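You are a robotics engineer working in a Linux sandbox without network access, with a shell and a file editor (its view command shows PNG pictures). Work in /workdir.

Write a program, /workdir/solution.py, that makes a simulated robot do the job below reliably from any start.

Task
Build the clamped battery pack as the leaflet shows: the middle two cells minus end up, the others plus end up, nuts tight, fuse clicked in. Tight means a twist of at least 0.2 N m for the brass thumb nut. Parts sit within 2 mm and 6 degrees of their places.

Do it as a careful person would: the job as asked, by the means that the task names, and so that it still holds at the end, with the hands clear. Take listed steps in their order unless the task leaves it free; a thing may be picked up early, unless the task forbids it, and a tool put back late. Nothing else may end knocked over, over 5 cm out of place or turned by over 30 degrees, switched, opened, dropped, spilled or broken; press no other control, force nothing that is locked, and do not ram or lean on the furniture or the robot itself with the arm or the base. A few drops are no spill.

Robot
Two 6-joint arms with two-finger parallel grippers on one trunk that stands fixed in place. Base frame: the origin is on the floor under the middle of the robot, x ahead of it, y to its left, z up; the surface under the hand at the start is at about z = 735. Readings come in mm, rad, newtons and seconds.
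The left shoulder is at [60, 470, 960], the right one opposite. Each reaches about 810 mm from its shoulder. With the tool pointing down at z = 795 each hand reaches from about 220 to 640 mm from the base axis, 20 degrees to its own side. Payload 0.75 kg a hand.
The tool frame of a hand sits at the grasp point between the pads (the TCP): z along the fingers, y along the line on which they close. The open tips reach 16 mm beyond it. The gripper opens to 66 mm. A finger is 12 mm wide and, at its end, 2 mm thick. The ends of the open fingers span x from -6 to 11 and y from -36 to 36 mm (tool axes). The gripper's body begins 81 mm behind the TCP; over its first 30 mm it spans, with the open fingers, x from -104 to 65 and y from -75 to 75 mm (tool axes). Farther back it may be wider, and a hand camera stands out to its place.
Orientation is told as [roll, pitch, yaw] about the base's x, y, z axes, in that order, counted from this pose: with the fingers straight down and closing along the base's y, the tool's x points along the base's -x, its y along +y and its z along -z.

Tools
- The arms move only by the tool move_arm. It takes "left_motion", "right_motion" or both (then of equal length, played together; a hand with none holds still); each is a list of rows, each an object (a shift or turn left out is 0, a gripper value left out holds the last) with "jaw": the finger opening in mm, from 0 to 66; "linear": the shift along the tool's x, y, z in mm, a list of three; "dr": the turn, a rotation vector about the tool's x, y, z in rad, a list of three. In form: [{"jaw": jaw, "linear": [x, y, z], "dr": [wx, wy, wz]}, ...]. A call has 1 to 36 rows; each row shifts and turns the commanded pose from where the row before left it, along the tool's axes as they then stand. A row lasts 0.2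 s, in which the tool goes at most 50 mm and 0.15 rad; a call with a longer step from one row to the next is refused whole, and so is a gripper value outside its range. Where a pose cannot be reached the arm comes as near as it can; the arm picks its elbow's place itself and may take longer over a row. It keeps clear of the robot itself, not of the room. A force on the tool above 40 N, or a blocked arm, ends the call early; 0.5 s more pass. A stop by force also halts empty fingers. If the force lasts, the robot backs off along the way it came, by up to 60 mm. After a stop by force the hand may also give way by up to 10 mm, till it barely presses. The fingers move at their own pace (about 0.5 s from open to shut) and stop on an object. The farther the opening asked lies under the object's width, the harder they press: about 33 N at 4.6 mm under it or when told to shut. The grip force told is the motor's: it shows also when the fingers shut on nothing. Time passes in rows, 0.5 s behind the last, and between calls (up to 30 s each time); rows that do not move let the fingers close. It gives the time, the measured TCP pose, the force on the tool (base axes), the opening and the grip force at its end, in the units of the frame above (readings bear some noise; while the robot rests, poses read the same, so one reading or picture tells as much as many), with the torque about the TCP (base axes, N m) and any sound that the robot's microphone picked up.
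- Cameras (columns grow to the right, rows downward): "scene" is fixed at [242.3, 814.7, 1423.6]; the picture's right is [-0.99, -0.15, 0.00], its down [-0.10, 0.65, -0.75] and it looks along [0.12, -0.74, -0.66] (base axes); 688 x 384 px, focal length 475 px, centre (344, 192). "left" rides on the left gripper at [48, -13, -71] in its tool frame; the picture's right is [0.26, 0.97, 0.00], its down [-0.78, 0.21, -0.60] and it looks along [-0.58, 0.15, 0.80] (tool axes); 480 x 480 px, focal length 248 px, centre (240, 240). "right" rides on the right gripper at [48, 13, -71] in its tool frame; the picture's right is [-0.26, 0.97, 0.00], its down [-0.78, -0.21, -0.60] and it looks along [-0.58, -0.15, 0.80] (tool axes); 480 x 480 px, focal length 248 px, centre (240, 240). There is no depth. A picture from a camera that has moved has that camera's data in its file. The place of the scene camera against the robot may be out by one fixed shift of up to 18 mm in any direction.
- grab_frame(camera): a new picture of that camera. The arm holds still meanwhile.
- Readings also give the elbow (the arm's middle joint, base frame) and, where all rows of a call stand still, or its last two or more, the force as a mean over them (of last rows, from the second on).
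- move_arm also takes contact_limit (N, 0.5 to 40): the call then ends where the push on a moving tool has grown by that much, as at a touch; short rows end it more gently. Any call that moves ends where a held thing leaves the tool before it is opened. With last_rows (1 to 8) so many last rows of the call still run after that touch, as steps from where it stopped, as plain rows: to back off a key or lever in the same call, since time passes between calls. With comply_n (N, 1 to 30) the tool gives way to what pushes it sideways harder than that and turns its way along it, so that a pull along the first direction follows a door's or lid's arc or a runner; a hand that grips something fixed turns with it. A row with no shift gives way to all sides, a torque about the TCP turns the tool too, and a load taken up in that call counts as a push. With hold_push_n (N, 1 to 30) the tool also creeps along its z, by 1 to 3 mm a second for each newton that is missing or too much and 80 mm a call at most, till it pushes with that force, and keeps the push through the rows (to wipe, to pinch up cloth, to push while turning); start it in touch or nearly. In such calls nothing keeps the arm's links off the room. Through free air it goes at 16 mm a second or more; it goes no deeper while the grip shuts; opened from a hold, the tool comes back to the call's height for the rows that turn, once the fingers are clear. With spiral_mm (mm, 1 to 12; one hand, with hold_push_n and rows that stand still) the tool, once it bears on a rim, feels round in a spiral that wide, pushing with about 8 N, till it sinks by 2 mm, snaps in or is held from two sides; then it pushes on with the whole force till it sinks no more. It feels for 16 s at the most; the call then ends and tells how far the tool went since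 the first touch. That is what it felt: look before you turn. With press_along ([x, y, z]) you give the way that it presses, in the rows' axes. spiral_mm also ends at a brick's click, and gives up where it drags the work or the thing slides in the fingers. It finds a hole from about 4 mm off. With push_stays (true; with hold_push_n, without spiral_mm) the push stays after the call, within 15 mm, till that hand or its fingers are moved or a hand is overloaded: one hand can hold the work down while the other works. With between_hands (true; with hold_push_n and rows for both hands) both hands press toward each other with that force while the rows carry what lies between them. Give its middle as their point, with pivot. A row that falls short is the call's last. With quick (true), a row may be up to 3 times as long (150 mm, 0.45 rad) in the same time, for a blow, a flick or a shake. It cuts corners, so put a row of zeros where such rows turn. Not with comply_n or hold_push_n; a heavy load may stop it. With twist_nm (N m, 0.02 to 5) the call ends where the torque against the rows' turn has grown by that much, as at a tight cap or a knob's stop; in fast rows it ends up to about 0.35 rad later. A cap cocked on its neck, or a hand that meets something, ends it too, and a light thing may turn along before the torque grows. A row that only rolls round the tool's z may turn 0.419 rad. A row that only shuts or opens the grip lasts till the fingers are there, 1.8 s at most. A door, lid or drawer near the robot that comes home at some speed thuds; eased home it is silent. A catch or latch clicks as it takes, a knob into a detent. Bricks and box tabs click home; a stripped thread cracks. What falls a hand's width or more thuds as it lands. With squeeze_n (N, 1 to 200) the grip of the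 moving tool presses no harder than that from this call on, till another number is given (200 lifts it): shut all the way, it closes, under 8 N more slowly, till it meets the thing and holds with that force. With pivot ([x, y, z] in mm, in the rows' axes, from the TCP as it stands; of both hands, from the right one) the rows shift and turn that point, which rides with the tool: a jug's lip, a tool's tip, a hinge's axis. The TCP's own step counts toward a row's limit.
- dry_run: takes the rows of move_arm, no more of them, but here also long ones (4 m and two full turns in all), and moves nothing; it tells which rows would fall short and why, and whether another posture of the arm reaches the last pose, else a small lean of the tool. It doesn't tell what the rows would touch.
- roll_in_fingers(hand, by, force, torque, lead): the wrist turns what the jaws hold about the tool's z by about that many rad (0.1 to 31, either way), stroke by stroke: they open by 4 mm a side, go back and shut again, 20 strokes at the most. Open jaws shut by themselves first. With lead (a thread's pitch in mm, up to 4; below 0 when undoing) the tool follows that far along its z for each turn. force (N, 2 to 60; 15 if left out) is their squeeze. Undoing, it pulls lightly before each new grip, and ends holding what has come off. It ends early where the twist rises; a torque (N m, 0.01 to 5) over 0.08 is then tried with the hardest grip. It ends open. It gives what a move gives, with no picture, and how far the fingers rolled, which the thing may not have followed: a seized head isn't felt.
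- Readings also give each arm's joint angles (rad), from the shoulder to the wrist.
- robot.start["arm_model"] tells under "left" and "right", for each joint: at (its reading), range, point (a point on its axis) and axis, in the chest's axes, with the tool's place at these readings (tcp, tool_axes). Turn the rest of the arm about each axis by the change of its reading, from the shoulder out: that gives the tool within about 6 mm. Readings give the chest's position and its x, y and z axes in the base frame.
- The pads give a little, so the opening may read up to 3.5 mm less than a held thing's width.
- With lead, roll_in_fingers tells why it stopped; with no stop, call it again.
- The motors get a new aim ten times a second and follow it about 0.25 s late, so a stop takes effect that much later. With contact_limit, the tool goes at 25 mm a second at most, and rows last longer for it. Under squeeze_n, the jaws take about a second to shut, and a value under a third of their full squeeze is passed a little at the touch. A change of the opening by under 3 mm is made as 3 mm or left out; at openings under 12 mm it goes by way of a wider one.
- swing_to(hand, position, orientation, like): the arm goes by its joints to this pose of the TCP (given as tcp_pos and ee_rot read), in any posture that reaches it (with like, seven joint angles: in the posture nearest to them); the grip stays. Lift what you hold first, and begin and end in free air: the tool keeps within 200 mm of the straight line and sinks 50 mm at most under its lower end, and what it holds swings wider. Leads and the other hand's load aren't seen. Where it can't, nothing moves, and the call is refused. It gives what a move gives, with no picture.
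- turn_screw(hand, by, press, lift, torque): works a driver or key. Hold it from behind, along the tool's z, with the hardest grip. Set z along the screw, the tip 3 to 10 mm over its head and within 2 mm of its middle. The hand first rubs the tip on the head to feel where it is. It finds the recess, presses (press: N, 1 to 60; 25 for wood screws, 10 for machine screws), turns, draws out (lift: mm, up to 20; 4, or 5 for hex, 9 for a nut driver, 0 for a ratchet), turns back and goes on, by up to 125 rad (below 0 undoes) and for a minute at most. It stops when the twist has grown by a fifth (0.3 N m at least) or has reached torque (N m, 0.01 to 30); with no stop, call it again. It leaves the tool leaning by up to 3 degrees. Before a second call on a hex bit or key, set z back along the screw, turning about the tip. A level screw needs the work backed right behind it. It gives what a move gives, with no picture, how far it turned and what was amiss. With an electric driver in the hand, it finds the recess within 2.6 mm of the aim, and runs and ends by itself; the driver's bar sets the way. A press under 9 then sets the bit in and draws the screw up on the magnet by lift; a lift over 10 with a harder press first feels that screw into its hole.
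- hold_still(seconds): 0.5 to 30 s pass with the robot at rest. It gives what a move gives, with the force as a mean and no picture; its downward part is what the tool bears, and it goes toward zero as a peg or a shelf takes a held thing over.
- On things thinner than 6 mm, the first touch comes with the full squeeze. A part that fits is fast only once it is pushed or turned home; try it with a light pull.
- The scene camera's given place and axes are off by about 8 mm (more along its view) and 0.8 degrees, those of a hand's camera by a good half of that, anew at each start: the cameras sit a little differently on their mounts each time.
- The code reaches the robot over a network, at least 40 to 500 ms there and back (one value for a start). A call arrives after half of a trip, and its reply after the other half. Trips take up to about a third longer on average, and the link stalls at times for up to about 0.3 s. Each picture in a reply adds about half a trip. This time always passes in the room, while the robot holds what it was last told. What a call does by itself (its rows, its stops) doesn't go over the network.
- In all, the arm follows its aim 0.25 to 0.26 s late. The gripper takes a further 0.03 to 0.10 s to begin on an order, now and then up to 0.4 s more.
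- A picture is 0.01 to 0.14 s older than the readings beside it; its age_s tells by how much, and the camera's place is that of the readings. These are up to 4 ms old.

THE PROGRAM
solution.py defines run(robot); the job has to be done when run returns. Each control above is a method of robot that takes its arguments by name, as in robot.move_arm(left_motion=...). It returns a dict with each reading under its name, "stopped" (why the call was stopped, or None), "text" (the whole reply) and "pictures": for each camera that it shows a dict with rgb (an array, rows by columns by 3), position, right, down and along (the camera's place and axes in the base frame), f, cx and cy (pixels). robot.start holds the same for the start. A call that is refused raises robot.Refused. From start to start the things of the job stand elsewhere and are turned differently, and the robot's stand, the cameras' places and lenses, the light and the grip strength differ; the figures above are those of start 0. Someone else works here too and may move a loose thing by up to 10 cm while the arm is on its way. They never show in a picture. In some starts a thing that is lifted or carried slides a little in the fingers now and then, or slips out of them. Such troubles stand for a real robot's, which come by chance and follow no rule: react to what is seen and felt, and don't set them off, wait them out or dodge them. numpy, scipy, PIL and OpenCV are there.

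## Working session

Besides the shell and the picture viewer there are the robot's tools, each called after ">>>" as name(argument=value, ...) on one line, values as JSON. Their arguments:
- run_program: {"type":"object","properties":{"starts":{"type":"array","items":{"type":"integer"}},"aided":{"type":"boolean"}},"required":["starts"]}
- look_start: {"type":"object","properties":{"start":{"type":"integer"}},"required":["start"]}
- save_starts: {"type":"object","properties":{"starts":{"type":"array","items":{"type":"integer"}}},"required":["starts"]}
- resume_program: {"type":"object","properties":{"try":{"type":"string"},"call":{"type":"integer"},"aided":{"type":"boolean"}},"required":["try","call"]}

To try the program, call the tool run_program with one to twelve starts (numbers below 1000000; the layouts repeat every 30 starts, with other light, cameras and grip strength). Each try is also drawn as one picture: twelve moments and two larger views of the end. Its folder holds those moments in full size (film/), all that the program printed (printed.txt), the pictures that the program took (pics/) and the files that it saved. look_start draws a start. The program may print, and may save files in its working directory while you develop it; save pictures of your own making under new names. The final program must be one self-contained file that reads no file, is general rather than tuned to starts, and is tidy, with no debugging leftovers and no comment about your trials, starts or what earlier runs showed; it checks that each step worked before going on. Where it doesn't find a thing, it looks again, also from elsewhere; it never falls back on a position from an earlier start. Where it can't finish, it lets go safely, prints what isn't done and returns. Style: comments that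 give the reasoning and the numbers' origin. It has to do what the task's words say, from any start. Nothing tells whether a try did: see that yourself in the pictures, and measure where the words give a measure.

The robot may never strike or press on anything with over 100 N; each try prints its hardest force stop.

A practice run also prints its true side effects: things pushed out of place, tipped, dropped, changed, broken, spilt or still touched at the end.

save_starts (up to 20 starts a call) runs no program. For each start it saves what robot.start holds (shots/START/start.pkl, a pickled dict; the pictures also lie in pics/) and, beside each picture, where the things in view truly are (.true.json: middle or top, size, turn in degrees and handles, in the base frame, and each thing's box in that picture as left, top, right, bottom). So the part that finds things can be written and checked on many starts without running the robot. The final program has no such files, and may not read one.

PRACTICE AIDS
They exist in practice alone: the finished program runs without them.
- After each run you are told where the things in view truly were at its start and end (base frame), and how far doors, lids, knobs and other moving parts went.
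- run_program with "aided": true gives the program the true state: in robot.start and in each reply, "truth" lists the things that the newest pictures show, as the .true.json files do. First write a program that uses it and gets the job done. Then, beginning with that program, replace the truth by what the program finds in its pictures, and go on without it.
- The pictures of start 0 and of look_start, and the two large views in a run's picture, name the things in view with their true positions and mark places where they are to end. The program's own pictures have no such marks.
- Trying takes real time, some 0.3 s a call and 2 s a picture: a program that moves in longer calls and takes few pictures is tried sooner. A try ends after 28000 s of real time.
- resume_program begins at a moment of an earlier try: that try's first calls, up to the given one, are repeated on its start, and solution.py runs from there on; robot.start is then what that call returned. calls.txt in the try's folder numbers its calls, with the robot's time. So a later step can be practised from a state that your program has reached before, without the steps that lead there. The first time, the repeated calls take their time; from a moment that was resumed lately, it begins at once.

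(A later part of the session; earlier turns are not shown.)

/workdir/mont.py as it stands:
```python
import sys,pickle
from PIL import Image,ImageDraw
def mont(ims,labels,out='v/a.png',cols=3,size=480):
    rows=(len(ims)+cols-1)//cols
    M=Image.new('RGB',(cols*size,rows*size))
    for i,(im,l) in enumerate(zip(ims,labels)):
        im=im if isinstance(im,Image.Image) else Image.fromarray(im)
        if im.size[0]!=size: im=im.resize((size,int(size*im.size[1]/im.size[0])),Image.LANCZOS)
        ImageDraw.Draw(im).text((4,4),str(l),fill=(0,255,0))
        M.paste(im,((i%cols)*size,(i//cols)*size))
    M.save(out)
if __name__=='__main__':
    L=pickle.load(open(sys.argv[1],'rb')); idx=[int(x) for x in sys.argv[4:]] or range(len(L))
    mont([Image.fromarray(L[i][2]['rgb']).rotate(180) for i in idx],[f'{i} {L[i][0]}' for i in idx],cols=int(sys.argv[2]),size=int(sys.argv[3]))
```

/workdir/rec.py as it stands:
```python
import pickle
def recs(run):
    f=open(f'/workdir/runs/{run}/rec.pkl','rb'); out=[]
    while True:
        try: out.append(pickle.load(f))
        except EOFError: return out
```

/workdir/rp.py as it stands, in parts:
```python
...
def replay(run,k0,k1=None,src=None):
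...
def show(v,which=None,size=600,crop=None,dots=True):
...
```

```bash
cd /workdir && cat src/e_world.py src/f_plan.py
```

```text
# ---------------------------------------------------------------------------
# What is on the bench.
# ---------------------------------------------------------------------------
class Thing:
    def __init__(self, shape, at):
        self.shape, self.pose = shape, at
        self.fits = []           # the sightings since it was last touched
        self.grip = None         # its pose in the hand frame, while it is held
        self.seat = None         # its pose in the pack, once it is built in

    @property
    def middle(self):
        return carry(self.pose, self.shape.middle)

    @property
    def skin(self):
        return carry(self.pose, self.shape.skin)

    @property
    def underside(self):
        """How high over the bench its lowest point is."""
        return self.skin[:, 2].min() - TABLE

    def footprint(self):
        """The part of the MAP under it."""
        corners = (self.skin[:, 1::-1] - MAP[0, 0, ::-1]) / MAP_PITCH
        return cv2.fillConvexPoly(np.zeros(MAP.shape[:2], 'u1'), cv2.convexHull(corners.round().astype('i4')), 1) > 0


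def good(fit, share=0.8, shown=0.4):
    return fit is not None and fit.share > share and fit.shown > shown


def best_of(fits):
    return max((fit for fit in fits if fit), key=lambda fit: fit.merit, default=None)


def distance_to(region):
    """For each cell of the MAP, how far off the nearest cell of a region is."""
    return cv2.distanceTransform((~region).astype('u1'), cv2.DIST_L2, 5) * MAP_PITCH


def levelled(at, like):
    """A measured pose, with the height and tilt of the pose that it is known to resemble."""
    return pose((*at[:2, 3], like[2, 3]), rot(Z * yaw_of(at @ inv(like))) @ like[:3, :3])


class World:
    """The parts that have been found, and the lie of the bench round them."""

    def __init__(self, arms):
        self.arms, self.things = arms, []
        self.stays = []                              # things, each with its sightings at one place
        self.bare = np.zeros(MAP.shape[:2], bool)    # where there is nothing but the bench and loose parts
        self.relief = np.zeros((0, 3))               # points on top of whatever else there is

    def all(self, shape):
        return [thing for thing in self.things if thing.shape is shape]

    def missing(self):
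        return [shape for shape, count in COUNTS.items() if len(self.all(shape)) < count]

    def touch(self, thing):
        """The thing may be moved from now on, so later sightings do not go with the earlier ones."""
        if thing in self.stays:
            stay = self.stays[self.stays.index(thing)] = Thing(thing.shape, thing.pose)
            stay.fits, thing.fits = thing.fits, []

    def calibrate(self):
        if any(stay.fits for stay in self.stays):
            calibrate(self.arms, [stay for stay in self.stays if stay.fits])

    def blockers(self, but, at):
        """What may hide a thing at this pose: the other things near it, and the block round a cell."""
        near = [(thing.shape, thing.pose) for thing in self.things
                if thing is not but and norm(thing.middle[:2] - at[:2, 3]) < 150]
        if but.shape is CELL and abs(carry(at, CELL.middle)[2] - TABLE - BLOCK_FLOOR - CELL.middle[2]) < 2:
            near.append((WELL, flat(*at[:2, 3], TABLE)))
        return near

    def sight(self, view, thing, span, sink=1.0, lean=0.005):
        return view.sight(thing.shape, thing.pose, span, sink, lean, self.blockers(thing, thing.pose))

    def find_bearings(self, views):
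        """Calibrate roughly on the four big parts, which can be told even from a camera that is 6 degrees out."""
        stays = []
        for stance in STANCES[:len(SLABS)]:
            fits = {view: best_of(view.sight(stance.shape, at @ rest, 10, sink=10, lean=0.05)
                                  for at in view.candidates(stance, [])[:3] for rest in stance.rests) for view in views}
            fits = {view: fit for view, fit in fits.items() if good(fit, 0.85, 0.6)}
            if fits:
                first = best_of(fits.values()).pose
                stays.append(Thing(stance.shape, flat(*first[:2, 3], TABLE, yaw_of(first))))
                for view, fit in fits.items():
                    if stance.shape.ends == 2 and fit.pose[:3, 0] @ first[:3, 0] < 0:
                        fit = view.fit(stance.shape, fit.place @ EITHER_WAY[1], spread(5, 0.05))
                    stays[-1].fits.append(fit)
        if stays:
            calibrate(self.arms, stays)
        return stays

    def discover(self, shape, views, usual=True):
        """Add the things of this shape that the pictures show, the most convincing first."""
        trials = []
        for stance in STANCES:
            for view in views if stance.shape is shape and stance.usual == usual else ():
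                for at in view.candidates(stance, self.things):
                    if any(stance is other and norm(at[:2, 3] - spot) < 6 for _, other, spot, _ in trials):
                        continue
                    fits = {self.sight(view, Thing(shape, at @ rest), 6): rest for rest in stance.rests}
                    fit = best_of(fits)
                    if good(fit, 0.72, 0.3):
                        thing = Thing(shape, levelled(fit.pose, at @ fits[fit]))
                        at = thing.pose @ inv(fits[fit])
                        self.orient(thing, views)
                        trials.append((self.weigh(thing, stance, at, views), stance, at[:2, 3], thing))
        before = len(self.things)
        for weight, _, _, thing in sorted(trials, key=lambda trial: -trial[0]):
            if weight > 0.25 and shape in self.missing() and not self.overlaps(thing):
                self.things.append(thing)
                self.stays.append(thing)
        if len(self.things) > before and shape in self.missing():       # the new ones explain what they hide
            self.discover(shape, views, usual)

    def weigh(self, thing, stance, at, views):
        """The evidence for a thing.  A true part has its edges and colours in every picture that shows its place."""
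        total = 0
        for view in views:
            fit = self.sight(view, thing, 3) if view.faces(thing.middle) else None
            if fit and fit.shown > 0.3:
                likeness = view.likeness(stance, fit.pose @ inv(thing.pose) @ at) / fit.shown ** 0.5
                total += fit.shown * (2 * (fit.share - 0.8) + max(likeness - 0.45, -0.35))      # glare spoils colours
                if good(fit):
                    thing.fits.append(fit)
        return total

    def overlaps(self, thing):
        inner = distance_to(~thing.footprint()) > 3
        return any((inner & other.footprint()).any() for other in self.things if other.grip is None)

    def orient(self, thing, views):
        """Some parts look much the same when turned.  Tells whether the pictures speak for the turned pose, and takes it."""
        if thing.shape not in LOOKALIKE:
            return False
        turned, votes = thing.pose @ LOOKALIKE[thing.shape], 0
        blockers = self.blockers(thing, thing.pose)
        for view in views:
            fits = [view.sight(thing.shape, at, 3, blockers=blockers) for at in (thing.pose, turned) if view.faces(thing.middle)]
            if fits and all(good(fit, 0.5, 0.3) for fit in fits):
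                votes += (view.polarity(fits[0].pose, blockers) if thing.shape is CELL
                          else fits[0].shown * (fits[0].merit - fits[1].merit))
        if votes < 0:
            thing.pose, thing.fits = turned, []
        return votes < 0

    def chart(self, views):
        """Map the bare bench.  All else is taken to rise from its edge as steeply as the leaflet, 4 in 1."""
        self.bare |= np.any([view.bare() for view in views], 0)
        # The leaflet stands at the back, and the tallest of the other things are bottles of 88 mm.
        tallest = np.select([MAP[..., 0] < 250, MAP[..., 0] < 600], [0.0, 90.0], 300.0)
        for thing in self.things:
            near = distance_to(thing.footprint())
            if thing.underside < 2:
                self.bare |= near < 12               # its shadow, and the bench that it hides
            else:
                tallest[near < 30] = BLOCK_TOP if thing.shape is not WIDE and thing.shape is not NARROW else RACK
        self.relief = np.dstack([MAP, np.minimum(4 * distance_to(self.bare) - 16, tallest)])[::4, ::4].reshape(-1, 3)
        self.relief = self.relief[self.relief[:, 2] > 0] + Z * TABLE

    def solids(self, but):
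        """Points on all things but this one."""
        return np.vstack([thing.skin for thing in self.things if thing is not but] + [np.zeros((0, 3))])

    def spots(self, thing, rest, margin):
        """Poses in which a thing could be set down, resting so, with this much bare bench round it."""
        taken = np.any([~self.bare] + [other.footprint() for other in self.things if other is not thing], 0)
        free = distance_to(taken | (MAP[..., 0] < 245))
        any_way = thing.shape.ends == 0 and abs(rest[2, 2]) > 0.5
        x, y, yaw = grid(np.arange(265, 560, 12), np.arange(-220, 400, 12), [0] if any_way else np.arange(16) * math.pi / 8).T
        spots = pose(np.c_[x, y, 0 * x + TABLE], about(2, yaw)) @ rest
        for point in thing.shape.skin[::len(thing.shape.skin) // 150 + 1]:
            cells = ((spots[:, :2, :3] @ point + spots[:, :2, 3] - MAP[0, 0]) / MAP_PITCH).round().astype(int)
            spots = spots[free[cells[:, 0], cells[:, 1]] > margin]
        return spots


# ---------------------------------------------------------------------------
# Planning: which hand takes a thing, how, and by what way.
# Costs have no unit.  For scale, leaning the hand by 20 degrees costs 1.
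# ---------------------------------------------------------------------------
LEANS = np.array([0, 10, 18, 26, 34, 41, 47]) * DEG
STEEP_LEANS = np.r_[LEANS, np.array([54, 70, 90]) * DEG]       # for what may be found lying on its side
PICK_PLAY, PLACE_PLAY = 10.0, 5.0      # how much wider than a thing the fingers are opened
HOVER = 45.0                           # from this far back a thing is looked at before it is taken
RELAY_COST = 7.0                       # of setting a thing down to take it anew
# The rest of the hand in its own frame, as measured in pictures of it: rail, camera, stalk, housing and wrist.
HAND_BOXES = np.array([[(-31.3, -77, -116), (11.7, 77, -84.7)], [(40, -25, -108), (62, -3, -86)],
                       [(10, -20, -105), (50, 8, -97)], [(-110, -21, -149), (-68, 21, -103)],
                       [(-70, -35, -260), (35, 35, -116)]])
BLADE, KNUCKLE = (np.unique(ConvexHull(corners).equations.round(6), axis=0) for corners in finger_hulls(0)[::2])
HAND_CORNERS = np.vstack([grid(*box.T) for box in HAND_BOXES])


class Grips:
    """The ways to hold a shape.  `hands[i, k]` is the hand's pose in its frame; k runs over its symmetries."""

    def __init__(self, shape, *pinches):
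        rows = [row for pinch in pinches for row in pinch]
        turns = {1: 1, 2: 2, 0: 16}[shape.ends]
        symmetries = pose(axes=about(2, np.arange(turns) * 2 * math.pi / turns))
        if shape is SLEEVE:
            symmetries = np.vstack([symmetries, symmetries @ pose(Z * 46, rot(X * math.pi))])
        hands, self.widths, self.costs, self.leans = map(np.array, zip(*rows))
        self.hands = symmetries @ hands[:, None]
        if shape in (NARROW, WIDE):      # leaning fingers get only a corner onto 4 mm of copper
            self.costs += 2 * (self.leans / (20 * DEG)) ** 2
        # A nut has to be held square to be screwed on, and a frame held by its holes cannot be built in.
        self.builds = (self.leans == 0) if shape is NUT else self.costs < 2


def pinch(point, width, yaws=(0,), floor=0.0, cost=0.0, past=4.0, leans=LEANS, frame=pose()):
    """Grips that close across y (turned by a yaw) at a point, leaning either way about the line of closing.

    The tips reach `past` the point, but their corners, 4.9 mm to each side, stay above `floor`.
    """
    for yaw, lean in grid(np.array(yaws) * DEG, np.r_[leans, -leans[1:]]):
        hand = pose(point, rot(Z * yaw) @ rot(Y * lean) @ POINT_DOWN) @ pose(Z * past)
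        hand[2, 3] = max(hand[2, 3], floor + 4.9 * abs(math.sin(lean)))
        yield frame @ hand, width, cost, lean


def across(width, floor, yaws=(0,), shifts=(0, -9, 9, -26, 26)):
    """Pinches of a flat part's sides; off its middle, it is more apt to tip in the fingers."""
    return [pinch((x, 0, floor), width, yaws, floor, abs(x) / 20) for x in shifts]


GRIPS = {shape: Grips(shape, *pinches) for shape, pinches in {
    BASE: [pinch((x, 0, 86), 5.8, range(0, 360, 30)) for x in (-ROD_X, ROD_X)],
    NARROW: across(46, 1.1, shifts=[0]),
    WIDE: across(46, 1.1, shifts=[0, -8, 8]),
    LOWER: across(56, 3.5) + [pinch((12, 12, 10), 6, (90, 270), cost=2)],
    UPPER: across(56, 2.2, (0, 180)) + [pinch((-12, 12, 6), 7.7, (90, 270), 2.2, cost=2)],
    TERMINAL: across(56, 2.2, (0, 180)) + [pinch((0, 0, 14), 14, (0, 180), 10.5, 0.3),
                                           pinch((0, 0, 14), 34, (90, 270), 10.5, 0.6)],
    CELL: [pinch((0, 0, 59), 18, leans=STEEP_LEANS, frame=frame) for frame in (pose(), END_OVER_END)],
    SLEEVE: [pinch((0, 0, 36), 16, leans=STEEP_LEANS)],
    # The wrist rolls about the TCP, so that and not the middle of the fingertips goes over the nut's axis.
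    NUT: [pinch((-TCP_TO_HAND[0, 3], 0, 9), 24.8, floor=5)],
    FUSE: [pinch((0, 0, 22), 8.7), pinch((0, 0, 19), 28.6, [90], cost=0.3, past=0, leans=STEEP_LEANS)],
}.items()}


def opening(width, play=PICK_PLAY):
    return min(WIDEST, width + play)


def room(arm, hand, jaw, points, blades=True):
    """How far the points are from the hand, at least.  Its bulky parts are taken 3 mm larger."""
    points = carry(inv(hand), points) * (1, arm.sign, 1)      # the right hand mirrors the left
    points = points[(points[:, 2] < 30) & (np.abs(points[:, :2] + (25, 0)) < 115).all(1)]
    gaps = [np.maximum(low - points, points - high).max(1) - 3 for low, high in HAND_BOXES]
    points[:, 1] = np.abs(points[:, 1]) - jaw / 2
    gaps += [(points @ piece[:, :3].T + piece[:, 3]).max(1) for piece in (KNUCKLE, BLADE)[:1 + blades]]
    return np.min(gaps, initial=30.0)


def strain(arm, hands):
    """Cost of the arm's posture for hand poses; infinite where it cannot be had, or not held over the bench."""
    _, _, elbow, forearm, _, roll = np.moveaxis(arm.joints_for(hands), -1, 0)
    lean = np.arccos(np.clip(-hands[..., 2, 2], -1, 1))
    cost = (lean / (20 * DEG)) ** 2 / 2 + (np.maximum(0.75 - elbow, 0) / 0.3) ** 2 + forearm ** 2 / 2 + roll ** 2 / 20
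    lowest = (hands[..., 2, :3] @ HAND_CORNERS[1::2].T).min(-1) + hands[..., 2, 3]
    level = np.abs(hands[..., 2, 1]) < 0.1       # both fingertips at one height
    return np.where(arm.reaches(hands, 0.015) & (lowest > TABLE + 8) & (lean < 60 * DEG) & level, cost, np.inf)


def ease(arm, shape, at, rise=0.0):
    """Cost of every grip of a thing at a pose (or at many), where it must also be able to `rise`."""
    hands = at[..., None, None, :, :] @ GRIPS[shape].hands
    cost = strain(arm, hands)
    return np.where(arm.reaches(pose(Z * rise) @ hands), cost, np.inf) if rise else cost


def carrying_cost(arms, shape, start, end, rise=None):
    """By reach alone, the least cost of taking a thing between poses.  With a `rise`, it is built in at the end."""
    grips = GRIPS[shape]
    cost = grips.costs if rise is None else np.where(grips.builds, grips.costs, np.inf)
    return np.min([(ease(arm, shape, start).min(-1) + ease(arm, shape, end, rise).min(-1) + cost).min(-1)
                   for arm in arms], 0)


class Move:
    """A plan: the arm, its hand's pose in the thing's frame, and the thing's first and last pose in the fingers."""

    def __init__(self, cost, arm=None, grip=None, width=None, start=None, end=None):
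        self.cost, self.arm, self.grip, self.width, self.start, self.end = cost, arm, grip, width, start, end


def plan_move(world, thing, start, end, rise=None):
    """The best way to take a thing from one pose to another in one go, or None."""
    grips, solids = GRIPS[thing.shape], world.solids(thing)

    def best_turn(arm, row, at, costs, play):
        jaw, best = opening(grips.widths[row], play), (np.inf, None)
        near, rough = (points[norm(points[:, :2] - at[:2, 3], axis=1) < 260] for points in (solids, world.relief))
        for turn in np.argsort(costs):
            if costs[turn] >= best[0]:
                break
            grip = grips.hands[row, turn]
            hand = at @ grip
            gap, doubt = (room(arm, hand, jaw, points[points[:, 2] > hand[2, 3] + 1.5]) for points in (near, rough))
            gap = min(gap, room(arm, grip, jaw, thing.shape.skin, blades=False) + 4)
            # A light part may be brushed by a fingertip.  The relief is a guess, so it forbids nothing.
            cost = costs[turn] + 6 * math.exp(-gap / 3) + 4 * math.exp(-doubt / 12) if gap > -2 else np.inf
            best = min(best, (cost, grip), key=lambda pair: pair[0])
        return best

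    options = []
    for arm in world.arms:
        picks, places = ease(arm, thing.shape, start), ease(arm, thing.shape, end, rise)
        options += [(picks[row].min() + places[row].min() + cost, arm, row, picks[row], places[row])
                    for row, cost in enumerate(grips.costs) if rise is None or grips.builds[row]]
    best = Move(np.inf)
    for least, arm, row, picks, places in sorted(options, key=lambda option: option[0]):
        if least < best.cost:
            first, grip = best_turn(arm, row, start, picks, PICK_PLAY)
            second, last_grip = best_turn(arm, row, end, places, PLACE_PLAY)
            if first + second + grips.costs[row] < best.cost:
                best = Move(first + second + grips.costs[row], arm, grip, grips.widths[row], start,
                            end @ last_grip @ inv(grip))
    return best if best.arm else None


def plan_relay(world, thing, end, rise, skew=0.0):
    """The best way to a free spot from which the thing can be built in, or None.

    With a skew the fingers come turned by that much, and turn the thing as they close on it.
    """
    shape, start = thing.shape, pose(thing.middle, rot(Z * skew)) @ pose(-thing.middle) @ thing.pose
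    spots = np.vstack([world.spots(thing, rest, 16) for stance in STANCES for rest in stance.rests
                       if stance.shape is shape and carry(rest, shape.skin)[:, 2].min() < 1])
    spots = spots[np.linspace(0, len(spots) - 1, min(len(spots), 900)).astype(int)]
    tall = np.vstack([world.solids(thing), world.relief])
    tall = tall[tall[:, 2] > TABLE + 40][::5, :2]
    costs = (carrying_cost(world.arms, shape, start, spots) + carrying_cost(world.arms, shape, spots, end, rise)
             + norm(spots[:, :2, 3] - start[:2, 3], axis=1) / 400
             + [6 * np.exp(-norm(tall - spot[:2, 3], axis=1).min() / 40) for spot in spots])
    moves = []
    for k in np.argsort(costs)[:160:4]:
        if costs[k] + RELAY_COST + len(moves) / 2 >= min((move.cost for move in moves), default=np.inf):
            break
        move = plan_move(world, thing, start, spots[k])
        onward = move and plan_move(world, thing, spots[k], end, rise)
        if onward:
            move.cost += onward.cost + RELAY_COST
            moves.append(move)
    return min(moves, key=lambda move: move.cost, default=None)


def drawn_in(arm, hand, least=0.0):
    """The hand pose moved toward its shoulder by so much, and further till it can be reached."""
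    inward = np.append(unit((shoulder(arm.sign) - hand[:3, 3])[:2]), 0)
    hands = pose(np.arange(least, 250, 5)[:, None] * inward) @ hand
    return hands[arm.reaches(hands).argmax()]


def sweep(joints):
    """Rows of joint angles through these waypoints, easing in and out of each."""
    rows = []
    for a, b in zip(joints, joints[1:]):
        # At the fastest, 0.13 rad a row, and 0.075 rad (about 40 mm) for the three joints that carry the hand.
        count = int(np.max(np.abs(b - a) / np.repeat([0.075, 0.13], 3)) * math.pi / 2) + 2
        if np.abs(b - a).max() > 1e-3:
            rows += list(a + (b - a) * (1 - np.cos(np.linspace(0, math.pi, count + 1)[1:, None])) / 2)
    return np.array(rows or joints[-1:])


def route(world, arm, goal):
    """Rows of joint angles to a hand pose: up, across with room to spare, and down."""
    points = np.vstack([world.solids(arm.held)[::2], world.relief])
    load = carry(arm.held.grip, np.vstack(arm.held.shape.hulls)) if arm.held else np.zeros((1, 3))
    low, high = load.min(0), load.max(0)
    best = np.inf, None
    for rise, pull in grid(np.arange(0, 200, 20), [0, 50, 110]):
        cost = rise / 40 + pull / 50
        if cost >= best[0]:
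            continue
        level = min(arm.hand[2, 3], goal[2, 3]) + rise
        first, last = (pose(Z * max(0, level - end[2, 3])) @ end for end in (arm.hand, goal))
        ways = arm.joints_for(np.array([drawn_in(arm, first), drawn_in(arm, first, pull),
                                        drawn_in(arm, last, pull), drawn_in(arm, last)]))
        for hand in arm.hand_at(sweep(ways)[::2]):
            near = points[norm(points[:, :2] - hand[:2, 3], axis=1) < 240]
            seen = carry(inv(hand), near)
            gap = min(room(arm, hand, max(arm.jaw, 20), near), carry(hand, load)[:, 2].min() - TABLE - BLOCK_TOP,
                      np.maximum(low - seen, seen - high).max(1).min(initial=30))
            cost += max(0, 24 - gap) ** 2 / 40      # in motion the hand strays by 10 mm and more
        if cost < best[0]:
            best = cost, ways
    first, last = arm.hand_at(best[1][[0, -1]])
    return np.vstack([arm.straight(arm.hand, first, 20), sweep(best[1]), arm.straight(last, goal, 20)])


def plan_site(world, base, steps):
    """The move that brings the base to where the job is easiest, or None if it does best where it is."""
    spots = world.spots(base, pose(), 18)
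    stretch = sum(norm(spots[:, :2, 3] - shoulder(arm.sign)[:2], axis=1) ** 4 for arm in world.arms)
    spots = np.vstack([base.pose[None], spots[np.argsort(stretch)[:400:2]]])
    costs, loose = np.r_[0, np.full(len(spots) - 1, RELAY_COST)], list(world.things)
    for task in steps:
        thing = next(thing for thing in loose if task.takes(thing))
        loose.remove(thing)
        seats = spots @ task.seat
        builds = np.where(GRIPS[task.shape].builds, GRIPS[task.shape].costs, np.inf)
        onward = np.min([(ease(arm, task.shape, seats, task.rise).min(-1) + builds).min(-1) for arm in world.arms], 0)
        costs += np.minimum(carrying_cost(world.arms, task.shape, thing.pose, seats, task.rise), onward + RELAY_COST + 2)
    for k in np.argsort(costs)[:40]:
        move = plan_move(world, base, base.pose, spots[k]) if k else None
        if move or not k:
            return move
```

```bash
cd /workdir && cat p_dev.py lg.py rp.py ed.py; ls runs; cat lib.py | head -80
```

```text
import pickle,copyreg,traceback,os,time,json
_SH={s.name:s for s in list(COUNTS)+[RODS,WELL]}
class _P(pickle.Pickler):
    def persistent_id(s,o):
        if isinstance(o,Shape) and o.name in _SH: return o.name
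        if isinstance(o,Rec): return 'robot'
def _load(f,robot):
    class U(pickle.Unpickler):
        def persistent_load(s,p): return robot if p=='robot' else _SH[p]
        def find_class(s,m,n): return globals()[n] if n in('Job','Arm','World','Thing','Fit','Move') else super().find_class(m,n)
    return U(f).load()
class _P2(_P):
    def reducer_override(s,o):
        if type(o).__name__ in('Job','Arm','World','Thing','Fit','Move'): return (copyreg._reconstructor,(dict,dict,{'__cls':type(o).__name__}),None,None,iter(o.__dict__.items()))
        return NotImplemented
def _thaw(o,seen):
    if id(o) in seen: return seen[id(o)]
    if isinstance(o,dict) and '__cls' in o:
        x=seen[id(o)]=object.__new__(globals()[o['__cls']]); x.__dict__.update({k:_thaw(v,seen) for k,v in o.items() if k!='__cls'}); return x
    if isinstance(o,list):
        x=seen[id(o)]=[]; x+=[_thaw(v,seen) for v in o]; return x
    return o
def thaw(path,robot):
    k,n,j=_load(open(path,'rb'),robot); return k,n,_thaw(j,{})
class Rec:
    Refused=Exception
    def __init__(s,robot): s.r=robot; s.start=robot.start; s.n=0; s.f=open('rec.pkl','wb'); s.Refused=robot.Refused; s.dump('start',{},robot.start); s.t=0
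    def dump(s,name,kw,rep):
        rep=dict(rep); rep['pictures']={c:{k:v for k,v in p.items() if k!='rgb'} for c,p in (rep.get('pictures') or {}).items()}; pickle.dump((s.n,name,kw,rep),s.f); s.f.flush()
    def __getattr__(s,name):
        def call(**kw):
            s.n+=1; rep=getattr(s.r,name)(**kw); s.dump(name,kw,rep); s.t=rep.get('t',s.t)
            if rep.get('stopped') or 'out of reach' in rep['text'] or 'would meet' in rep['text']: LOG('!!',name,rep.get('stopped'),rep['text'][:160])
            return rep
        return call
R=None; LOGF=None
def LOG(*a,loud=False):
    t=' '.join(np.array2string(np.asarray(x,float),precision=1,suppress_small=True,separator=',').replace(' ','') if isinstance(x,(np.ndarray,tuple)) else ('%.2f'%x if isinstance(x,float) else str(x)) for x in a)
    LOGF.write(f'{R.n:4d} {R.t:6.0f} {t}\n'); LOGF.flush()
    if loud: print(R.n,t)
def six(T): v=unstep(T); return np.r_[v[:3],v[3:]/DEG]
def wrapm(cls,name,before=None,after=None):
    f=getattr(cls,name)
    def g(s,*a,**k):
        c=before(s,*a,**k) if before else None
        r=f(s,*a,**k)
        if after: after(s,c,r,*a,**k)
        return r
    setattr(cls,name,g)
FITS=[]
def _fit(v,c,r,shape,guess,prior,blockers=(),*a,**k): v.__dict__.setdefault('drawn',[]).append((shape,r,blockers)); FITS[:]=FITS[-3:]+[(shape.name,r)]
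def fs(k=-1): n,f=FITS[k]; return f'{n[:4]}:'+('%.2f/%.2f'%(f.share,f.shown) if f else 'None')
def instrument():
    wrapm(View,'fit',after=_fit)
    wrapm(Arm,'land',lambda s,*a,**k:R.n,lambda s,c,r,hand,*a,**k:LOG('  land',r,R.n-c,(s.hand-hand)[:3,3],'F',s.force))
    wrapm(Arm,'line',None,lambda s,c,r,hand,pace=10,**k:pace<5 and LOG('  line z%.1f'%(hand[2,3]-TABLE),(s.hand-hand)[:3,3],'F',s.force))
    wrapm(Arm,'grip',None,lambda s,c,r,j,**k:LOG('  grip',float(j),s.jaw))
    wrapm(Job,'check_held',lambda s,v,*a:v.arm.held.grip,lambda s,c,r,v,*a:LOG('  held',fs(),six(v.arm.held.grip@inv(c))))
    wrapm(Job,'sight_pack',lambda s,*a,**k:s.pack,lambda s,c,r,*a,**k:LOG('  pack',r,fs(-2),fs(),six(inv(c)@s.pack)))
    wrapm(Job,'check_seated',lambda s,task,thing,fit,*a:LOG('  seated',fs(),fit and s.miss(thing,fit.pose),fit and six(inv(s.pack@thing.seat)@fit.pose)[3:]))
    wrapm(Job,'pick',lambda s,t,m:(LOG(' pick',t.shape.name,t.middle,m.arm.side,'cost',float(m.cost),'w',float(m.width),'lean %.0f'%(angle_between((t.pose@m.grip)[:3,2],-Z)/DEG),'to',m.end[:3,3]),t.pose)[1],lambda s,c,r,t,m:LOG('  picked',r,fs(),(t.pose-c)[:3,3]))
    wrapm(Job,'aim',None,lambda s,c,r,arm,*a:LOG('  miss',s.miss(arm.held)))
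    wrapm(Job,'sink',None,lambda s,c,r,*a:LOG('  sink',r))
    wrapm(Job,'search',lambda s,sh,*a:LOG(' SEARCH',sh.name,loud=True))
    wrapm(Job,'set_down',lambda s,t,m:LOG(' set_down',m.end[:3,3],'%.0f'%(yaw_of(m.end)/DEG)))
    wrapm(Job,'vantage',None,lambda s,c,r,v,h:LOG('  vantage',rot(-Z*yaw_of(h))@(r-h)[:3,3]))
def save(job,k):
    with open(f'ck{k}.pkl','wb') as f: _P2(f).dump((k,R.n,job))
def dostep(job,k): job.survey() if k==-2 else job.place_base() if k==-1 else job.do(TASKS[k])
def run(robot):
    global R,LOGF
    R=Rec(robot); LOGF=open('log.txt','w'); instrument(); cfg=json.load(open('/workdir/dev.json')); t0=time.process_time()
    try:
        k0=-2
        if robot.start['t']>1:
            k0,R.n,job=thaw(cfg['resume'],R)
            for a in job.arms: a.read(robot.start)
        else: job=Job(R)
        for k in range(k0,cfg.get('upto',len(TASKS))):
            if k>-2: save(job,k)
            LOG('STEP',k,TASKS[k].words if k>=0 else '')
            dostep(job,k)
        save(job,k+1)
    except Exception as e:
        LOG('FAIL',k,repr(e),loud=True); LOGF.write(traceback.format_exc()); LOGF.flush()
import sys,re
run=sys.argv[1]; a,b=(int(x) for x in sys.argv[2:4]); k=-9; drop=sys.argv[4:] 
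for l in open(f'/workdir/runs/{run}/log.txt'):
    m=re.match(r'\s*\d+\s+\d+ STEP (-?\d+)',l)
    if m: k=int(m.group(1))
    if a<=k<=b and re.match(r'\s*\d+\s+\d+ ',l) and not any(d in l for d in drop+['vantage']):
        p=l.split(None,2); print(p[0],re.sub(r'(?<=\d)\.(?=[,\]])','',re.sub(r'-0\.(?=[,\]])','0',p[2].rstrip())).replace('True','T').replace('False','NO')[:150])
"""replay(run,k0,k1): rerun the run's own solution.py on its recorded replies; gives namespace and views"""
import glob,pickle,os,cv2,numpy as np,io
from rec import recs
from mont import mont
np.set_printoptions(suppress=True,linewidth=200,precision=2)
def replay(run,k0,k1=None,src=None):
    d=f'/workdir/runs/{run}'; G={}; exec(compile(open(src or d+'/solution.py').read(),'sol','exec'),G); RR=recs(run)
    pics=[p for p in sorted(glob.glob(d+'/pics/*.png'),key=lambda p:int(os.path.basename(p).split('_')[0])) if not os.path.basename(p).startswith('000')]
    grabs=[r for r in RR if r[1]=='grab_frame']; pics=pics[-len(grabs):]; files={r[0]:p for r,p in zip(grabs,pics)}; by={r[0]:r for r in RR}
    class F:
        Refused=Exception; n=0; t=0; start=RR[0][3]
        def __getattr__(s,name):
            def call(**kw):
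                s.n+=1; n,nm,k,rep=by[s.n]; assert nm==name,(s.n,nm,name); s.t=rep.get('t',s.t)
                for c,p in rep['pictures'].items(): p['rgb']=cv2.imread(files[n])[...,::-1].copy()
                return rep
            return call
    R=G['R']=F(); G['LOGF']=io.StringIO(); G['instrument'](); V={}
    def keep(s,c,r,arm): V[R.n]=r; r.cam=r.camera; r.held=arm.held and (arm.held.shape,arm.held.grip); r.file=files[R.n]
    G['wrapm'](G['Job'],'look',after=keep)
    if k0==-2: job=G['Job'](R)
    else: k,R.n,job=G['thaw'](f'{d}/ck{k0}.pkl',R)
    try:
        for k in range(k0,k1 if k1 is not None else k0+1): G['dostep'](job,k) if 'dostep' in G else job.survey() if k==-2 else job.place_base() if k==-1 else job.do(G['TASKS'][k])
    except Exception as e: print('ended',repr(e))
    return G,job,V
COL=[(0,255,0),(255,0,255),(0,200,255),(255,255,0),(255,0,0)]
def show(v,which=None,size=600,crop=None,dots=True):
    items=[x for x in getattr(v,'drawn',[]) if x[1] and (which is None or x[0].name in which)]
    UV=[v.outline(sh,f.place,bl)[1] for sh,f,bl in items]
    if crop is None and UV:
        uv=np.vstack(UV); lo,hi=uv.min(0)-10,uv.max(0)+10; side=(hi-lo).max(); lo=(lo+hi-side)/2
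    elif crop in(None,0): lo,side=np.zeros(2),480
    else: lo,side=np.array(crop[:2]),crop[2]
    M=np.array([[-1,0,lo[0]+side],[0,-1,lo[1]+side]])*(size/side); im=cv2.warpAffine(v.rgb,M,(size,size),flags=cv2.INTER_CUBIC)
    for k,uv in enumerate(UV if dots else []):
        for p in uv@M[:,:2].T+M[:,2]: cv2.circle(im,tuple((p*16).astype(int)),14,COL[k%5],-1,cv2.LINE_AA,4)
    return im
def sheet(V,ns,cols=3,size=520,out='v/a.png',**k): mont([show(V[n],size=size,**k) for n in ns],ns,out,cols,size)
def keep(run,V): pickle.dump({n:dict(rgb=v.rgb,f=v.focal,c=v.centre,joints=v.joints,jaw=v.jaw,err=v.arm.errors,mount=v.arm.mount,wood=v.arm.wood,side=v.arm.side,held=v.held and (v.held[0].name,v.held[1]),drawn=[(s.name,f and f.place,[(o.name,p) for o,p in b]) for s,f,b in getattr(v,'drawn',[])]) for n,v in V.items()},open(f'/workdir/v/V_{run}.pkl','wb'))
def sub(f,a,b,n=1):
    f=f if '/' in f or f.startswith('p_') else __import__('glob').glob(f'/workdir/src/{f}_*.py')[0]
    s=open(f).read(); assert s.count(a)==n,(f,a,s.count(a)); open(f,'w').write(s.replace(a,b))
def cut(f,a,b,new):
    f=f if '/' in f or f.startswith('p_') else __import__('glob').glob(f'/workdir/src/{f}_*.py')[0]
    s=open(f).read(); i=s.index(a); j=s.index(b,i) if b else len(s); open(f,'w').write(s[:i]+new+s[j:])
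003_start1
004_start0
005_start0
006_start0
007_start22
007_start27
007_start9
008_start20
009_start20
009_start50
010_start0
010_start1
010_start10
010_start11
010_start2
010_start3
010_start4
010_start5
010_start6
010_start7
010_start8
010_start9
011_start12
011_start13
012_start12
013_start12
013_start13
014_start11
014_start7
015_start11
015_start7
016_start11
017_start11
017_start7
import glob,pickle,sys,time
exec(compile(''.join(open(p).read() for p in sorted(glob.glob('/workdir/src/[a-y]_*.py'))),'/workdir/solution.py','exec'))
from mont import mont
from scipy.spatial import cKDTree
np.set_printoptions(suppress=True,linewidth=200)
class Fake:
    start=None
def fake_arm(side):
    a=Arm.__new__(Arm); a.side=side; a.sign=1 if side=='left' else -1; a.errors=np.zeros(14); a.mount=None; a.held=None; return a
def mkview(a,d):
    a.joints=d['q']; a.jaw=d['jaw']; return View(d['pic'],a)
def draw(v,items,size=480,crop=True,col=(0,255,0)):
    uv=np.vstack([v.outline(sh,T)[1] for sh,T in items]+[np.zeros((0,2))])
    if crop and len(uv):
        lo,hi=uv.min(0)-10,uv.max(0)+10; side=(hi-lo).max(); lo=(lo+hi-side)/2
    else: lo,side=np.zeros(2),480
    M=np.array([[-1,0,lo[0]+side],[0,-1,lo[1]+side]])*(size/side); im=cv2.warpAffine(v.rgb,M,(size,size),flags=cv2.INTER_CUBIC)
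    for p in uv@M[:,:2].T+M[:,2]: cv2.circle(im,tuple((p*16).astype(int)),12 if crop else 6,col,-1,cv2.LINE_AA,4)
    return im
SHP={'pack base':BASE,'lower cell frame':LOWER,'upper cell frame':UPPER,'terminal plate':TERMINAL,'narrow copper plate':NARROW,'wide copper plate':WIDE,'pack cell':CELL,'spacer sleeve':SLEEVE,'brass thumb nut':NUT}
def truths(D):
    S={}
    for d in D:
        for t in d.get('truth') or []:
            if t['name'] in SHP: S[t['name'],tuple(t['centre'])]=(SHP[t['name']],flat(*t['centre'][:2],t['foot_top_z'][0],t['yaw']*DEG))
    return list(S.values())
class Stay:
    def __init__(s,sh,p): s.shape,s.pose,s.fits=sh,p,[]
def load010(st):
    D=pickle.load(open(f'/workdir/runs/010_start{st}/log.pkl','rb'))[:-1]; M=pickle.load(open('/workdir/mounts010.pkl','rb'))
    A=[fake_arm(s) for s in('left','right')]
    for a in A: a.mount=M[st,a.side]
    return A,[mkview(A[d['side']=='right'],d) for d in D if d['tag']=='view'],truths(D)
def setwood(A,V):
    for a in A:
        W=[]
        for v in V:
            if v.arm is a:
                c=carry(inv(v.camera),grid(np.arange(280,620,10),np.arange(0,350,10),[735])); uv=v.pixels(c); u=(uv[v.shows(uv)&(c[:,2]>10)]+.5).astype(int); W.append(v.smooth[u[:,1],u[:,0]])
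        a.wood=np.median(np.log(np.vstack(W)+4),0).astype('f4')
BYNAME={s.name:s for s in COUNTS}
def world010(st):
    A,V,T=load010(st); e,th=pickle.load(open(f'/workdir/v/w{st}.pkl','rb')); W=World(A); W.things=[Thing(BYNAME[n],p) for n,p in th]
    for a,x in zip(A,e): a.errors=x
    setwood(A,V); P=np.array([W.all(sh)[0].pose[:2,3] for sh in SLABS]); Q=np.array([[p[:2,3] for s,p in T if s is sh][0] for sh in SLABS])
    p,q=P-P.mean(0),Q-Q.mean(0); a=math.atan2((q[:,0]*p[:,1]-q[:,1]*p[:,0]).sum(),(p*q).sum()); M=flat(*P.mean(0),0,a)@flat(*-Q.mean(0))
    return A,V,[(s,M@p) for s,p in T],W
def measure(make,d,items,rounds=4,free=None,sink=.7,lean=.004):
    """items: [view, pose(base frame), blockers]"""
    free=free or list(d)
    for _ in range(rounds):
        Hs=np.eye(len(free))*.3; gs=np.zeros(len(free)); sh=make(d); alt=[make({**d,k:d[k]+1e-5}) for k in free]; Q=[]
        for v,at,bl in items:
            f=v.sight(sh,at,3,sink,lean,bl)
            if not good(f,.65,.4): continue
            T=f.place; eye=inv(T)[:3,3]; P,uv,n,W=v.outline(sh,T,[(o,inv(v.camera)@p) for o,p in bl]); allP=sh.samples(eye)[0]; idx=cKDTree(allP).query(P)[1]; off,c=v.seek_edges(uv,n,2)
            AP=[a.samples(eye)[0] for a in alt]
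            if any(len(a)!=len(allP) for a in AP): continue
            res=lambda P,T:(v.pixels(carry(T,P))*n).sum(1); r0=res(P,T)
            Jp=np.array([(res(a[idx],T)-r0)/1e-5 for a in AP]).T; Jt=np.array([(res(P,T@step(e*1e-5))-r0)/1e-5 for e in np.eye(6)]).T
            w=np.sqrt(W*c**2/(c**2+25)/(1+(off/.6)**2))[:,None]; ax=np.kron(np.eye(2),f.pose[:3,:3]); Pr=ax.T@spread((9,9,sink),(lean,lean,1))@ax
            Jp=Jp*w;Jt=Jt*w;r=off*w[:,0]; Htt=inv(Jt.T@Jt+Pr); gt=Jt.T@r-Pr@unstep(inv(at)@f.pose); B=Jp.T@Jt
            Hs+=Jp.T@Jp-B@Htt@B.T; gs+=Jp.T@r-B@Htt@gt; Q.append(f)
        for k,x in zip(free,np.linalg.solve(Hs,gs)): d[k]+=x
    print(len(Q),'share %.2f'%np.mean([f.share for f in Q]),{k:f'{d[k]:.2f}±{e:.2f}' for k,e in zip(free,np.sqrt(np.diag(inv(Hs))))}); return Q
BYNAME.update({'rods':RODS,'cell block':WELL})
def views(run):
    out={}
    for n,d in pickle.load(open(f'/workdir/v/V_{run}.pkl','rb')).items():
        a=fake_arm(d['side']); a.errors,a.mount,a.wood,a.joints,a.jaw=d['err'],d['mount'],d['wood'],d['joints'],d['jaw']
        v=out[n]=View(dict(rgb=d['rgb'],f=d['f'],cx=d['c'][0]+.5,cy=d['c'][1]+.5),a); v.held=d['held'] and (BYNAME[d['held'][0]],d['held'][1])
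        v.old=[(BYNAME[s],p,[(BYNAME[o],q) for o,q in b]) for s,p,b in d['drawn'] if p is not None]
    return out
def six(T): v=unstep(T); return np.r_[v[:3],v[3:]/DEG]
```

```bash
cd /workdir && python3 lg.py 017_start11 0 1; echo ------; python3 lg.py 017_start11 6 7; ls runs/017_start11; cat runs/017_start11/printed.txt | tail -30
```

```text
46 STEP 0 narrow plate into the base
46 pick narrow plate [305.4,187.4,749] left cost 5.08 w 46.00 lean 0 to [423.7,32,743]
52 land T 3 [-0.8,-0.2,-0.1] F [-0.1,1.7,2.7]
53 grip 0.00 44.80
54 held narr:1.00/1.00 [-0.4,0.2,-0.5,-0.1,-0.1,-0.3]
55 picked T narr:1.00/1.00 [0.9,-1.3,-1.5]
56 held narr:1.00/1.00 [0.1,0,-0.3,0,0,-0.1]
58 held narr:1.00/1.00 [0,0,-0.1,0.1,1.1,-0.1]
58 pack T narr:1.00/1.00 base:0.98/0.82 [0.6,0.3,2,0,-0.1,0]
58 miss [30.1,28.9,115.2]
61 held narr:0.98/0.76 [-0.1,0,0.1,0,-0.2,0]
61 pack T narr:0.98/0.76 base:0.95/0.76 [0,0.4,0.3,0,0,0]
61 miss [-1.1,-2.3,32.8]
67 land NO 6 [0,-1.4,-2] F [3,-4,1.4]
68 held narr:0.98/0.75 [0,0,0.1,-0.1,-0.8,0]
68 pack T narr:0.98/0.75 base:0.93/0.69 [-0.2,0,-0.2,0,0,0]
68 miss [0.2,1.3,2.6]
71 land T 3 [0.2,0.2,-1.3] F [-5.5,6,1.6]
72 held narr:0.99/0.75 [0,0,0,-0.1,0,0]
72 pack T narr:0.99/0.75 base:0.93/0.69 [0,0,0,0,0,-0.1]
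72 miss [-0.1,-0.2,3.2]
73 grip 51.30 50.90
74 pack T base:0.93/0.69 base:0.92/0.75 [0,0,0,0,0,0]
74 seated narr:1.00/0.50 [-0.2,0.1,0] [0,0,-1.3]
76 pack T narr:1.00/0.50 base:0.96/0.84 [0.3,-0.3,-0.4,0.1,-0.2,0]
76 seated narr:1.00/0.52 [-0.2,0.1,0.1] [-0.3,-0.7,-1]
77 STEP 1 wide plate into the base
77 pick wide plate [306.1,241.4,749] left cost 5.30 w 46.00 lean 0 to [387.2,31.1,744.7]
80 land T 1 [-0.7,0.5,-0.5] F [-0.1,-0.3,2.9]
81 grip 0.00 45.10
82 held wide:0.99/1.00 [-0.4,0.1,-0.3,0,-0.2,0.2]
83 picked T wide:0.99/1.00 [0.9,-0.9,-0.4]
84 held wide:0.99/1.00 [0,0,-0.1,0.1,-0.1,0.1]
86 held wide:0.99/1.00 [0,-0.1,-0.1,-0.1,0.2,-0.3]
86 pack T wide:0.99/1.00 base:0.91/0.81 [-0.4,0.2,0.6,0,0,0]
86 miss [-30.1,-59.8,115.8]
89 held wide:1.00/0.77 [0,0,0,-0.1,0,0]
89 pack T wide:1.00/0.77 base:0.92/0.63 [0.1,-0.2,0.3,-0.1,0.1,-0.1]
89 miss [0.2,-0.6,31.1]
95 land NO 6 [-0.6,-1.4,0.3] F [-1.1,2.3,1.9]
96 held wide:0.94/0.83 [0,0,0,-0.1,-0.7,0]
96 pack T wide:0.94/0.83 base:0.97/0.66 [-0.3,0.2,-0.1,0,0.1,0]
96 miss [1,1.2,5.1]
102 land NO 6 [1.3,-1.6,0.5] F [-1.1,0.5,2.2]
103 held wide:0.89/0.88 [-0.1,0,0,0,0.3,-0.1]
103 pack T wide:0.89/0.88 base:0.95/0.65 [0.1,-0.1,-0.1,-0.1,0,0]
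103 miss [-1.5,1.8,5.1]
109 land NO 6 [0.9,-1,-0.2] F [1.2,-3.1,3.1]
110 held wide:0.99/0.84 [0,0,0.7,-0.2,2.6,0.1]
110 pack T wide:0.99/0.84 base:0.97/0.65 [-0.2,0.3,-0.1,0,0,0.1]
110 miss [-0.8,0.7,3.3]
113 land T 3 [0.5,0.3,-0.2] F [-2.7,3.4,1.8]
114 held wide:0.92/0.80 [0.1,0,0,-0.1,0.3,-0.1]
114 pack T wide:0.92/0.80 base:0.97/0.65 [0.1,-0.2,0.2,0,0,0.1]
114 miss [-0.6,-0.1,4.1]
115 grip 66.00 65.90
116 pack T base:0.97/0.65 base:0.95/0.77 [0.1,0,0,0,-0.1,0]
116 seated wide:1.00/0.62 [0,0,0] [0,0,-0.3]
118 pack T wide:1.00/0.62 base:0.95/0.85 [0,0,-0.4,-0.1,0.1,0]
118 seated wide:1.00/0.62 [-0.2,-0.1,-0.4] [-0.3,0.7,-0.3]
------
225 STEP 6 cell, plus end up
225 pick cell [318.5,-132.4,771.6] right cost 6.87 w 18.00 lean 10 to [423.7,19.1,749.1]
229 land T 1 [0.8,0.7,0.3] F [-4.6,-6.5,2.4]
230 grip 0.00 17.00
231 held cell:0.92/0.73 [-0.7,0,-0.2,0,-0.1,0]
232 picked T cell:0.92/0.73 [1,1.2,-0.7]
233 held cell:0.95/1.00 [0.3,0,-0.6,0,0.3,0]
235 held cell:0.73/1.00 [0.3,0,-0.5,0.1,-0.2,0]
235 pack T cell:0.73/1.00 lowe:0.96/0.69 [-0.5,0.2,-0.2,0,0.1,0.1]
235 miss [29.7,0.6,112.6]
238 held cell:0.77/0.98 [0.4,0.1,-0.5,0,-0.4,0]
238 pack T cell:0.77/0.98 lowe:0.88/0.54 [0,-0.2,0.7,0,0.1,-0.2]
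238 miss [1.1,0.5,40.6]
242 land T 4 [-0.3,0.8,1] F [2.7,4.2,1.8]
243 line z75.5 [-0.7,0.1,-1.4] F [2.3,3.9,2.6]
244 line z71.5 [-0.2,0.3,-0.8] F [2.7,4.9,2]
245 line z67.5 [0.3,0.8,3.2] F [9.8,15.7,-1.8]
245 sink T
246 grip 23.50 24.00
248 pack T lowe:0.88/0.54 lowe:0.93/0.54 [0.2,0.2,-0.9,0.1,0.1,0.4]
248 seated cell:0.98/0.71 [-0.9,-0.7,-1] [-0.6,0,0]
249 STEP 7 cell, plus end up
249 pick cell [321.4,-90.6,771.6] right cost 1.78 w 18.00 lean 10 to [375.5,42.1,748.4]
253 land T 2 [0.5,-1.3,-0.3] F [-5,-7.5,2.6]
254 grip 0.00 17.00
255 FAIL 7 Trouble('the cell is not in the fingers as it was')
calls.txt
ck-1.pkl
ck0.pkl
ck1.pkl
ck2.pkl
ck3.pkl
ck4.pkl
ck5.pkl
ck6.pkl
ck7.pkl
film
film.png
log.txt
pics
printed.txt
rec.pkl
solution.py
255 FAIL 7 Trouble('the cell is not in the fingers as it was')
calls 255 cpu 84 ['430348'] 4080364
```

```bash
cd /workdir && python3 - <<'E'
import json,glob
t=json.load(open(glob.glob('shots/11/pics/*scene*.true.json')[0]))
for x in (t if isinstance(t,list) else t['things']):
    print({k:v for k,v in x.items() if k!='box'})
E
sed -n 1,5p runs/017_start11/calls.txt
```

```text
{'name': 'pack base', 'centre': [402.0, 33.0, 786.0], 'size': [124.0, 58.0, 102.0], 'yaw': -179.0, 'tilt': 0, 'foot_top_z': [735.0, 837.0]}
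{'name': 'narrow copper plate', 'centre': [309.0, 361.0, 749.0], 'size': [21.0, 46.0, 4.0], 'yaw': -90.0, 'tilt': 0, 'foot_top_z': [747.0, 751.0]}
{'name': 'wide copper plate', 'centre': [309.0, 311.0, 749.0], 'size': [45.0, 46.0, 4.0], 'yaw': -90.0, 'tilt': 0, 'foot_top_z': [747.0, 751.0]}
{'name': 'wide copper plate', 'centre': [308.0, 243.0, 749.0], 'size': [45.0, 46.0, 4.0], 'yaw': -90.0, 'tilt': 0, 'foot_top_z': [747.0, 751.0]}
{'name': 'narrow copper plate', 'centre': [308.0, 189.0, 749.0], 'size': [21.0, 46.0, 4.0], 'yaw': -90.0, 'tilt': 0, 'foot_top_z': [747.0, 751.0]}
{'name': 'lower cell frame', 'centre': [404.0, 337.0, 741.0], 'size': [124.0, 56.0, 12.0], 'yaw': 85.0, 'tilt': 0, 'foot_top_z': [735.0, 747.0]}
{'name': 'pack cell', 'centre': [285.0, -44.0, 771.0], 'size': [18.0, 18.0, 65.0], 'yaw': -94.0, 'tilt': 0, 'foot_top_z': [739.0, 804.0]}
{'name': 'pack cell', 'centre': [324.0, -89.0, 771.0], 'size': [18.0, 18.0, 65.0], 'yaw': -94.0, 'tilt': 0, 'foot_top_z': [739.0, 804.0]}
{'name': 'pack cell', 'centre': [280.0, -128.0, 771.0], 'size': [18.0, 18.0, 65.0], 'yaw': -94.0, 'tilt': 180, 'foot_top_z': [739.0, 804.0]}
{'name': 'pack cell', 'centre': [327.0, -47.0, 771.0], 'size': [18.0, 18.0, 65.0], 'yaw': -94.0, 'tilt': 180, 'foot_top_z': [739.0, 804.0]}
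{'name': 'pack cell', 'centre': [282.0, -86.0, 771.0], 'size': [18.0, 18.0, 65.0], 'yaw': -94.0, 'tilt': 0, 'foot_top_z': [739.0, 804.0]}
{'name': 'pack cell', 'centre': [322.0, -131.0, 771.0], 'size': [18.0, 18.0, 65.0], 'yaw': -94.0, 'tilt': 0, 'foot_top_z': [739.0, 804.0]}
{'name': 'spacer sleeve', 'centre': [530.0, 222.0, 758.0], 'size': [16.0, 16.0, 46.0], 'yaw': 34.0, 'tilt': 0, 'foot_top_z': [735.0, 781.0]}
{'name': 'spacer sleeve', 'centre': [353.0, 126.0, 758.0], 'size': [16.0, 16.0, 46.0], 'yaw': -29.0, 'tilt': 0, 'foot_top_z': [735.0, 781.0]}
{'name': 'upper cell frame', 'centre': [507.0, 338.0, 740.0], 'size': [124.0, 56.0, 9.0], 'yaw': -109.0, 'tilt': 0, 'foot_top_z': [735.0, 744.0]}
{'name': 'terminal plate', 'centre': [555.0, 101.0, 744.0], 'size': [124.0, 56.0, 19.0], 'yaw': -22.0, 'tilt': 0, 'foot_top_z': [735.0, 754.0]}
1 1.6 s swing_to
2 3.4 s swing_to
3 6.0 s move_arm
4 7.1 s move_arm
5 7.2 s grab_frame
```

```bash
cd /workdir && export OMP_NUM_THREADS=1 OPENBLAS_NUM_THREADS=1 && python3 - <<'E'
from rp import *
G,job,V=replay('017_start11',6,8)
print(list(V))
print(G['FITS'][-1][1].share,G['FITS'][-1][1].shown)
mont([show(V[n],size=520,crop=0) for n in (248,251,255)]+[show(V[n],size=520) for n in (248,251,255)],[248,251,255]*2,'v/a.png',3,520)
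E
```

```text
ended Trouble('the cell is not in the fingers as it was')
[228, 231, 233, 235, 238, 248, 251, 255]
0.5169928795574815 0.7307109838398489
```

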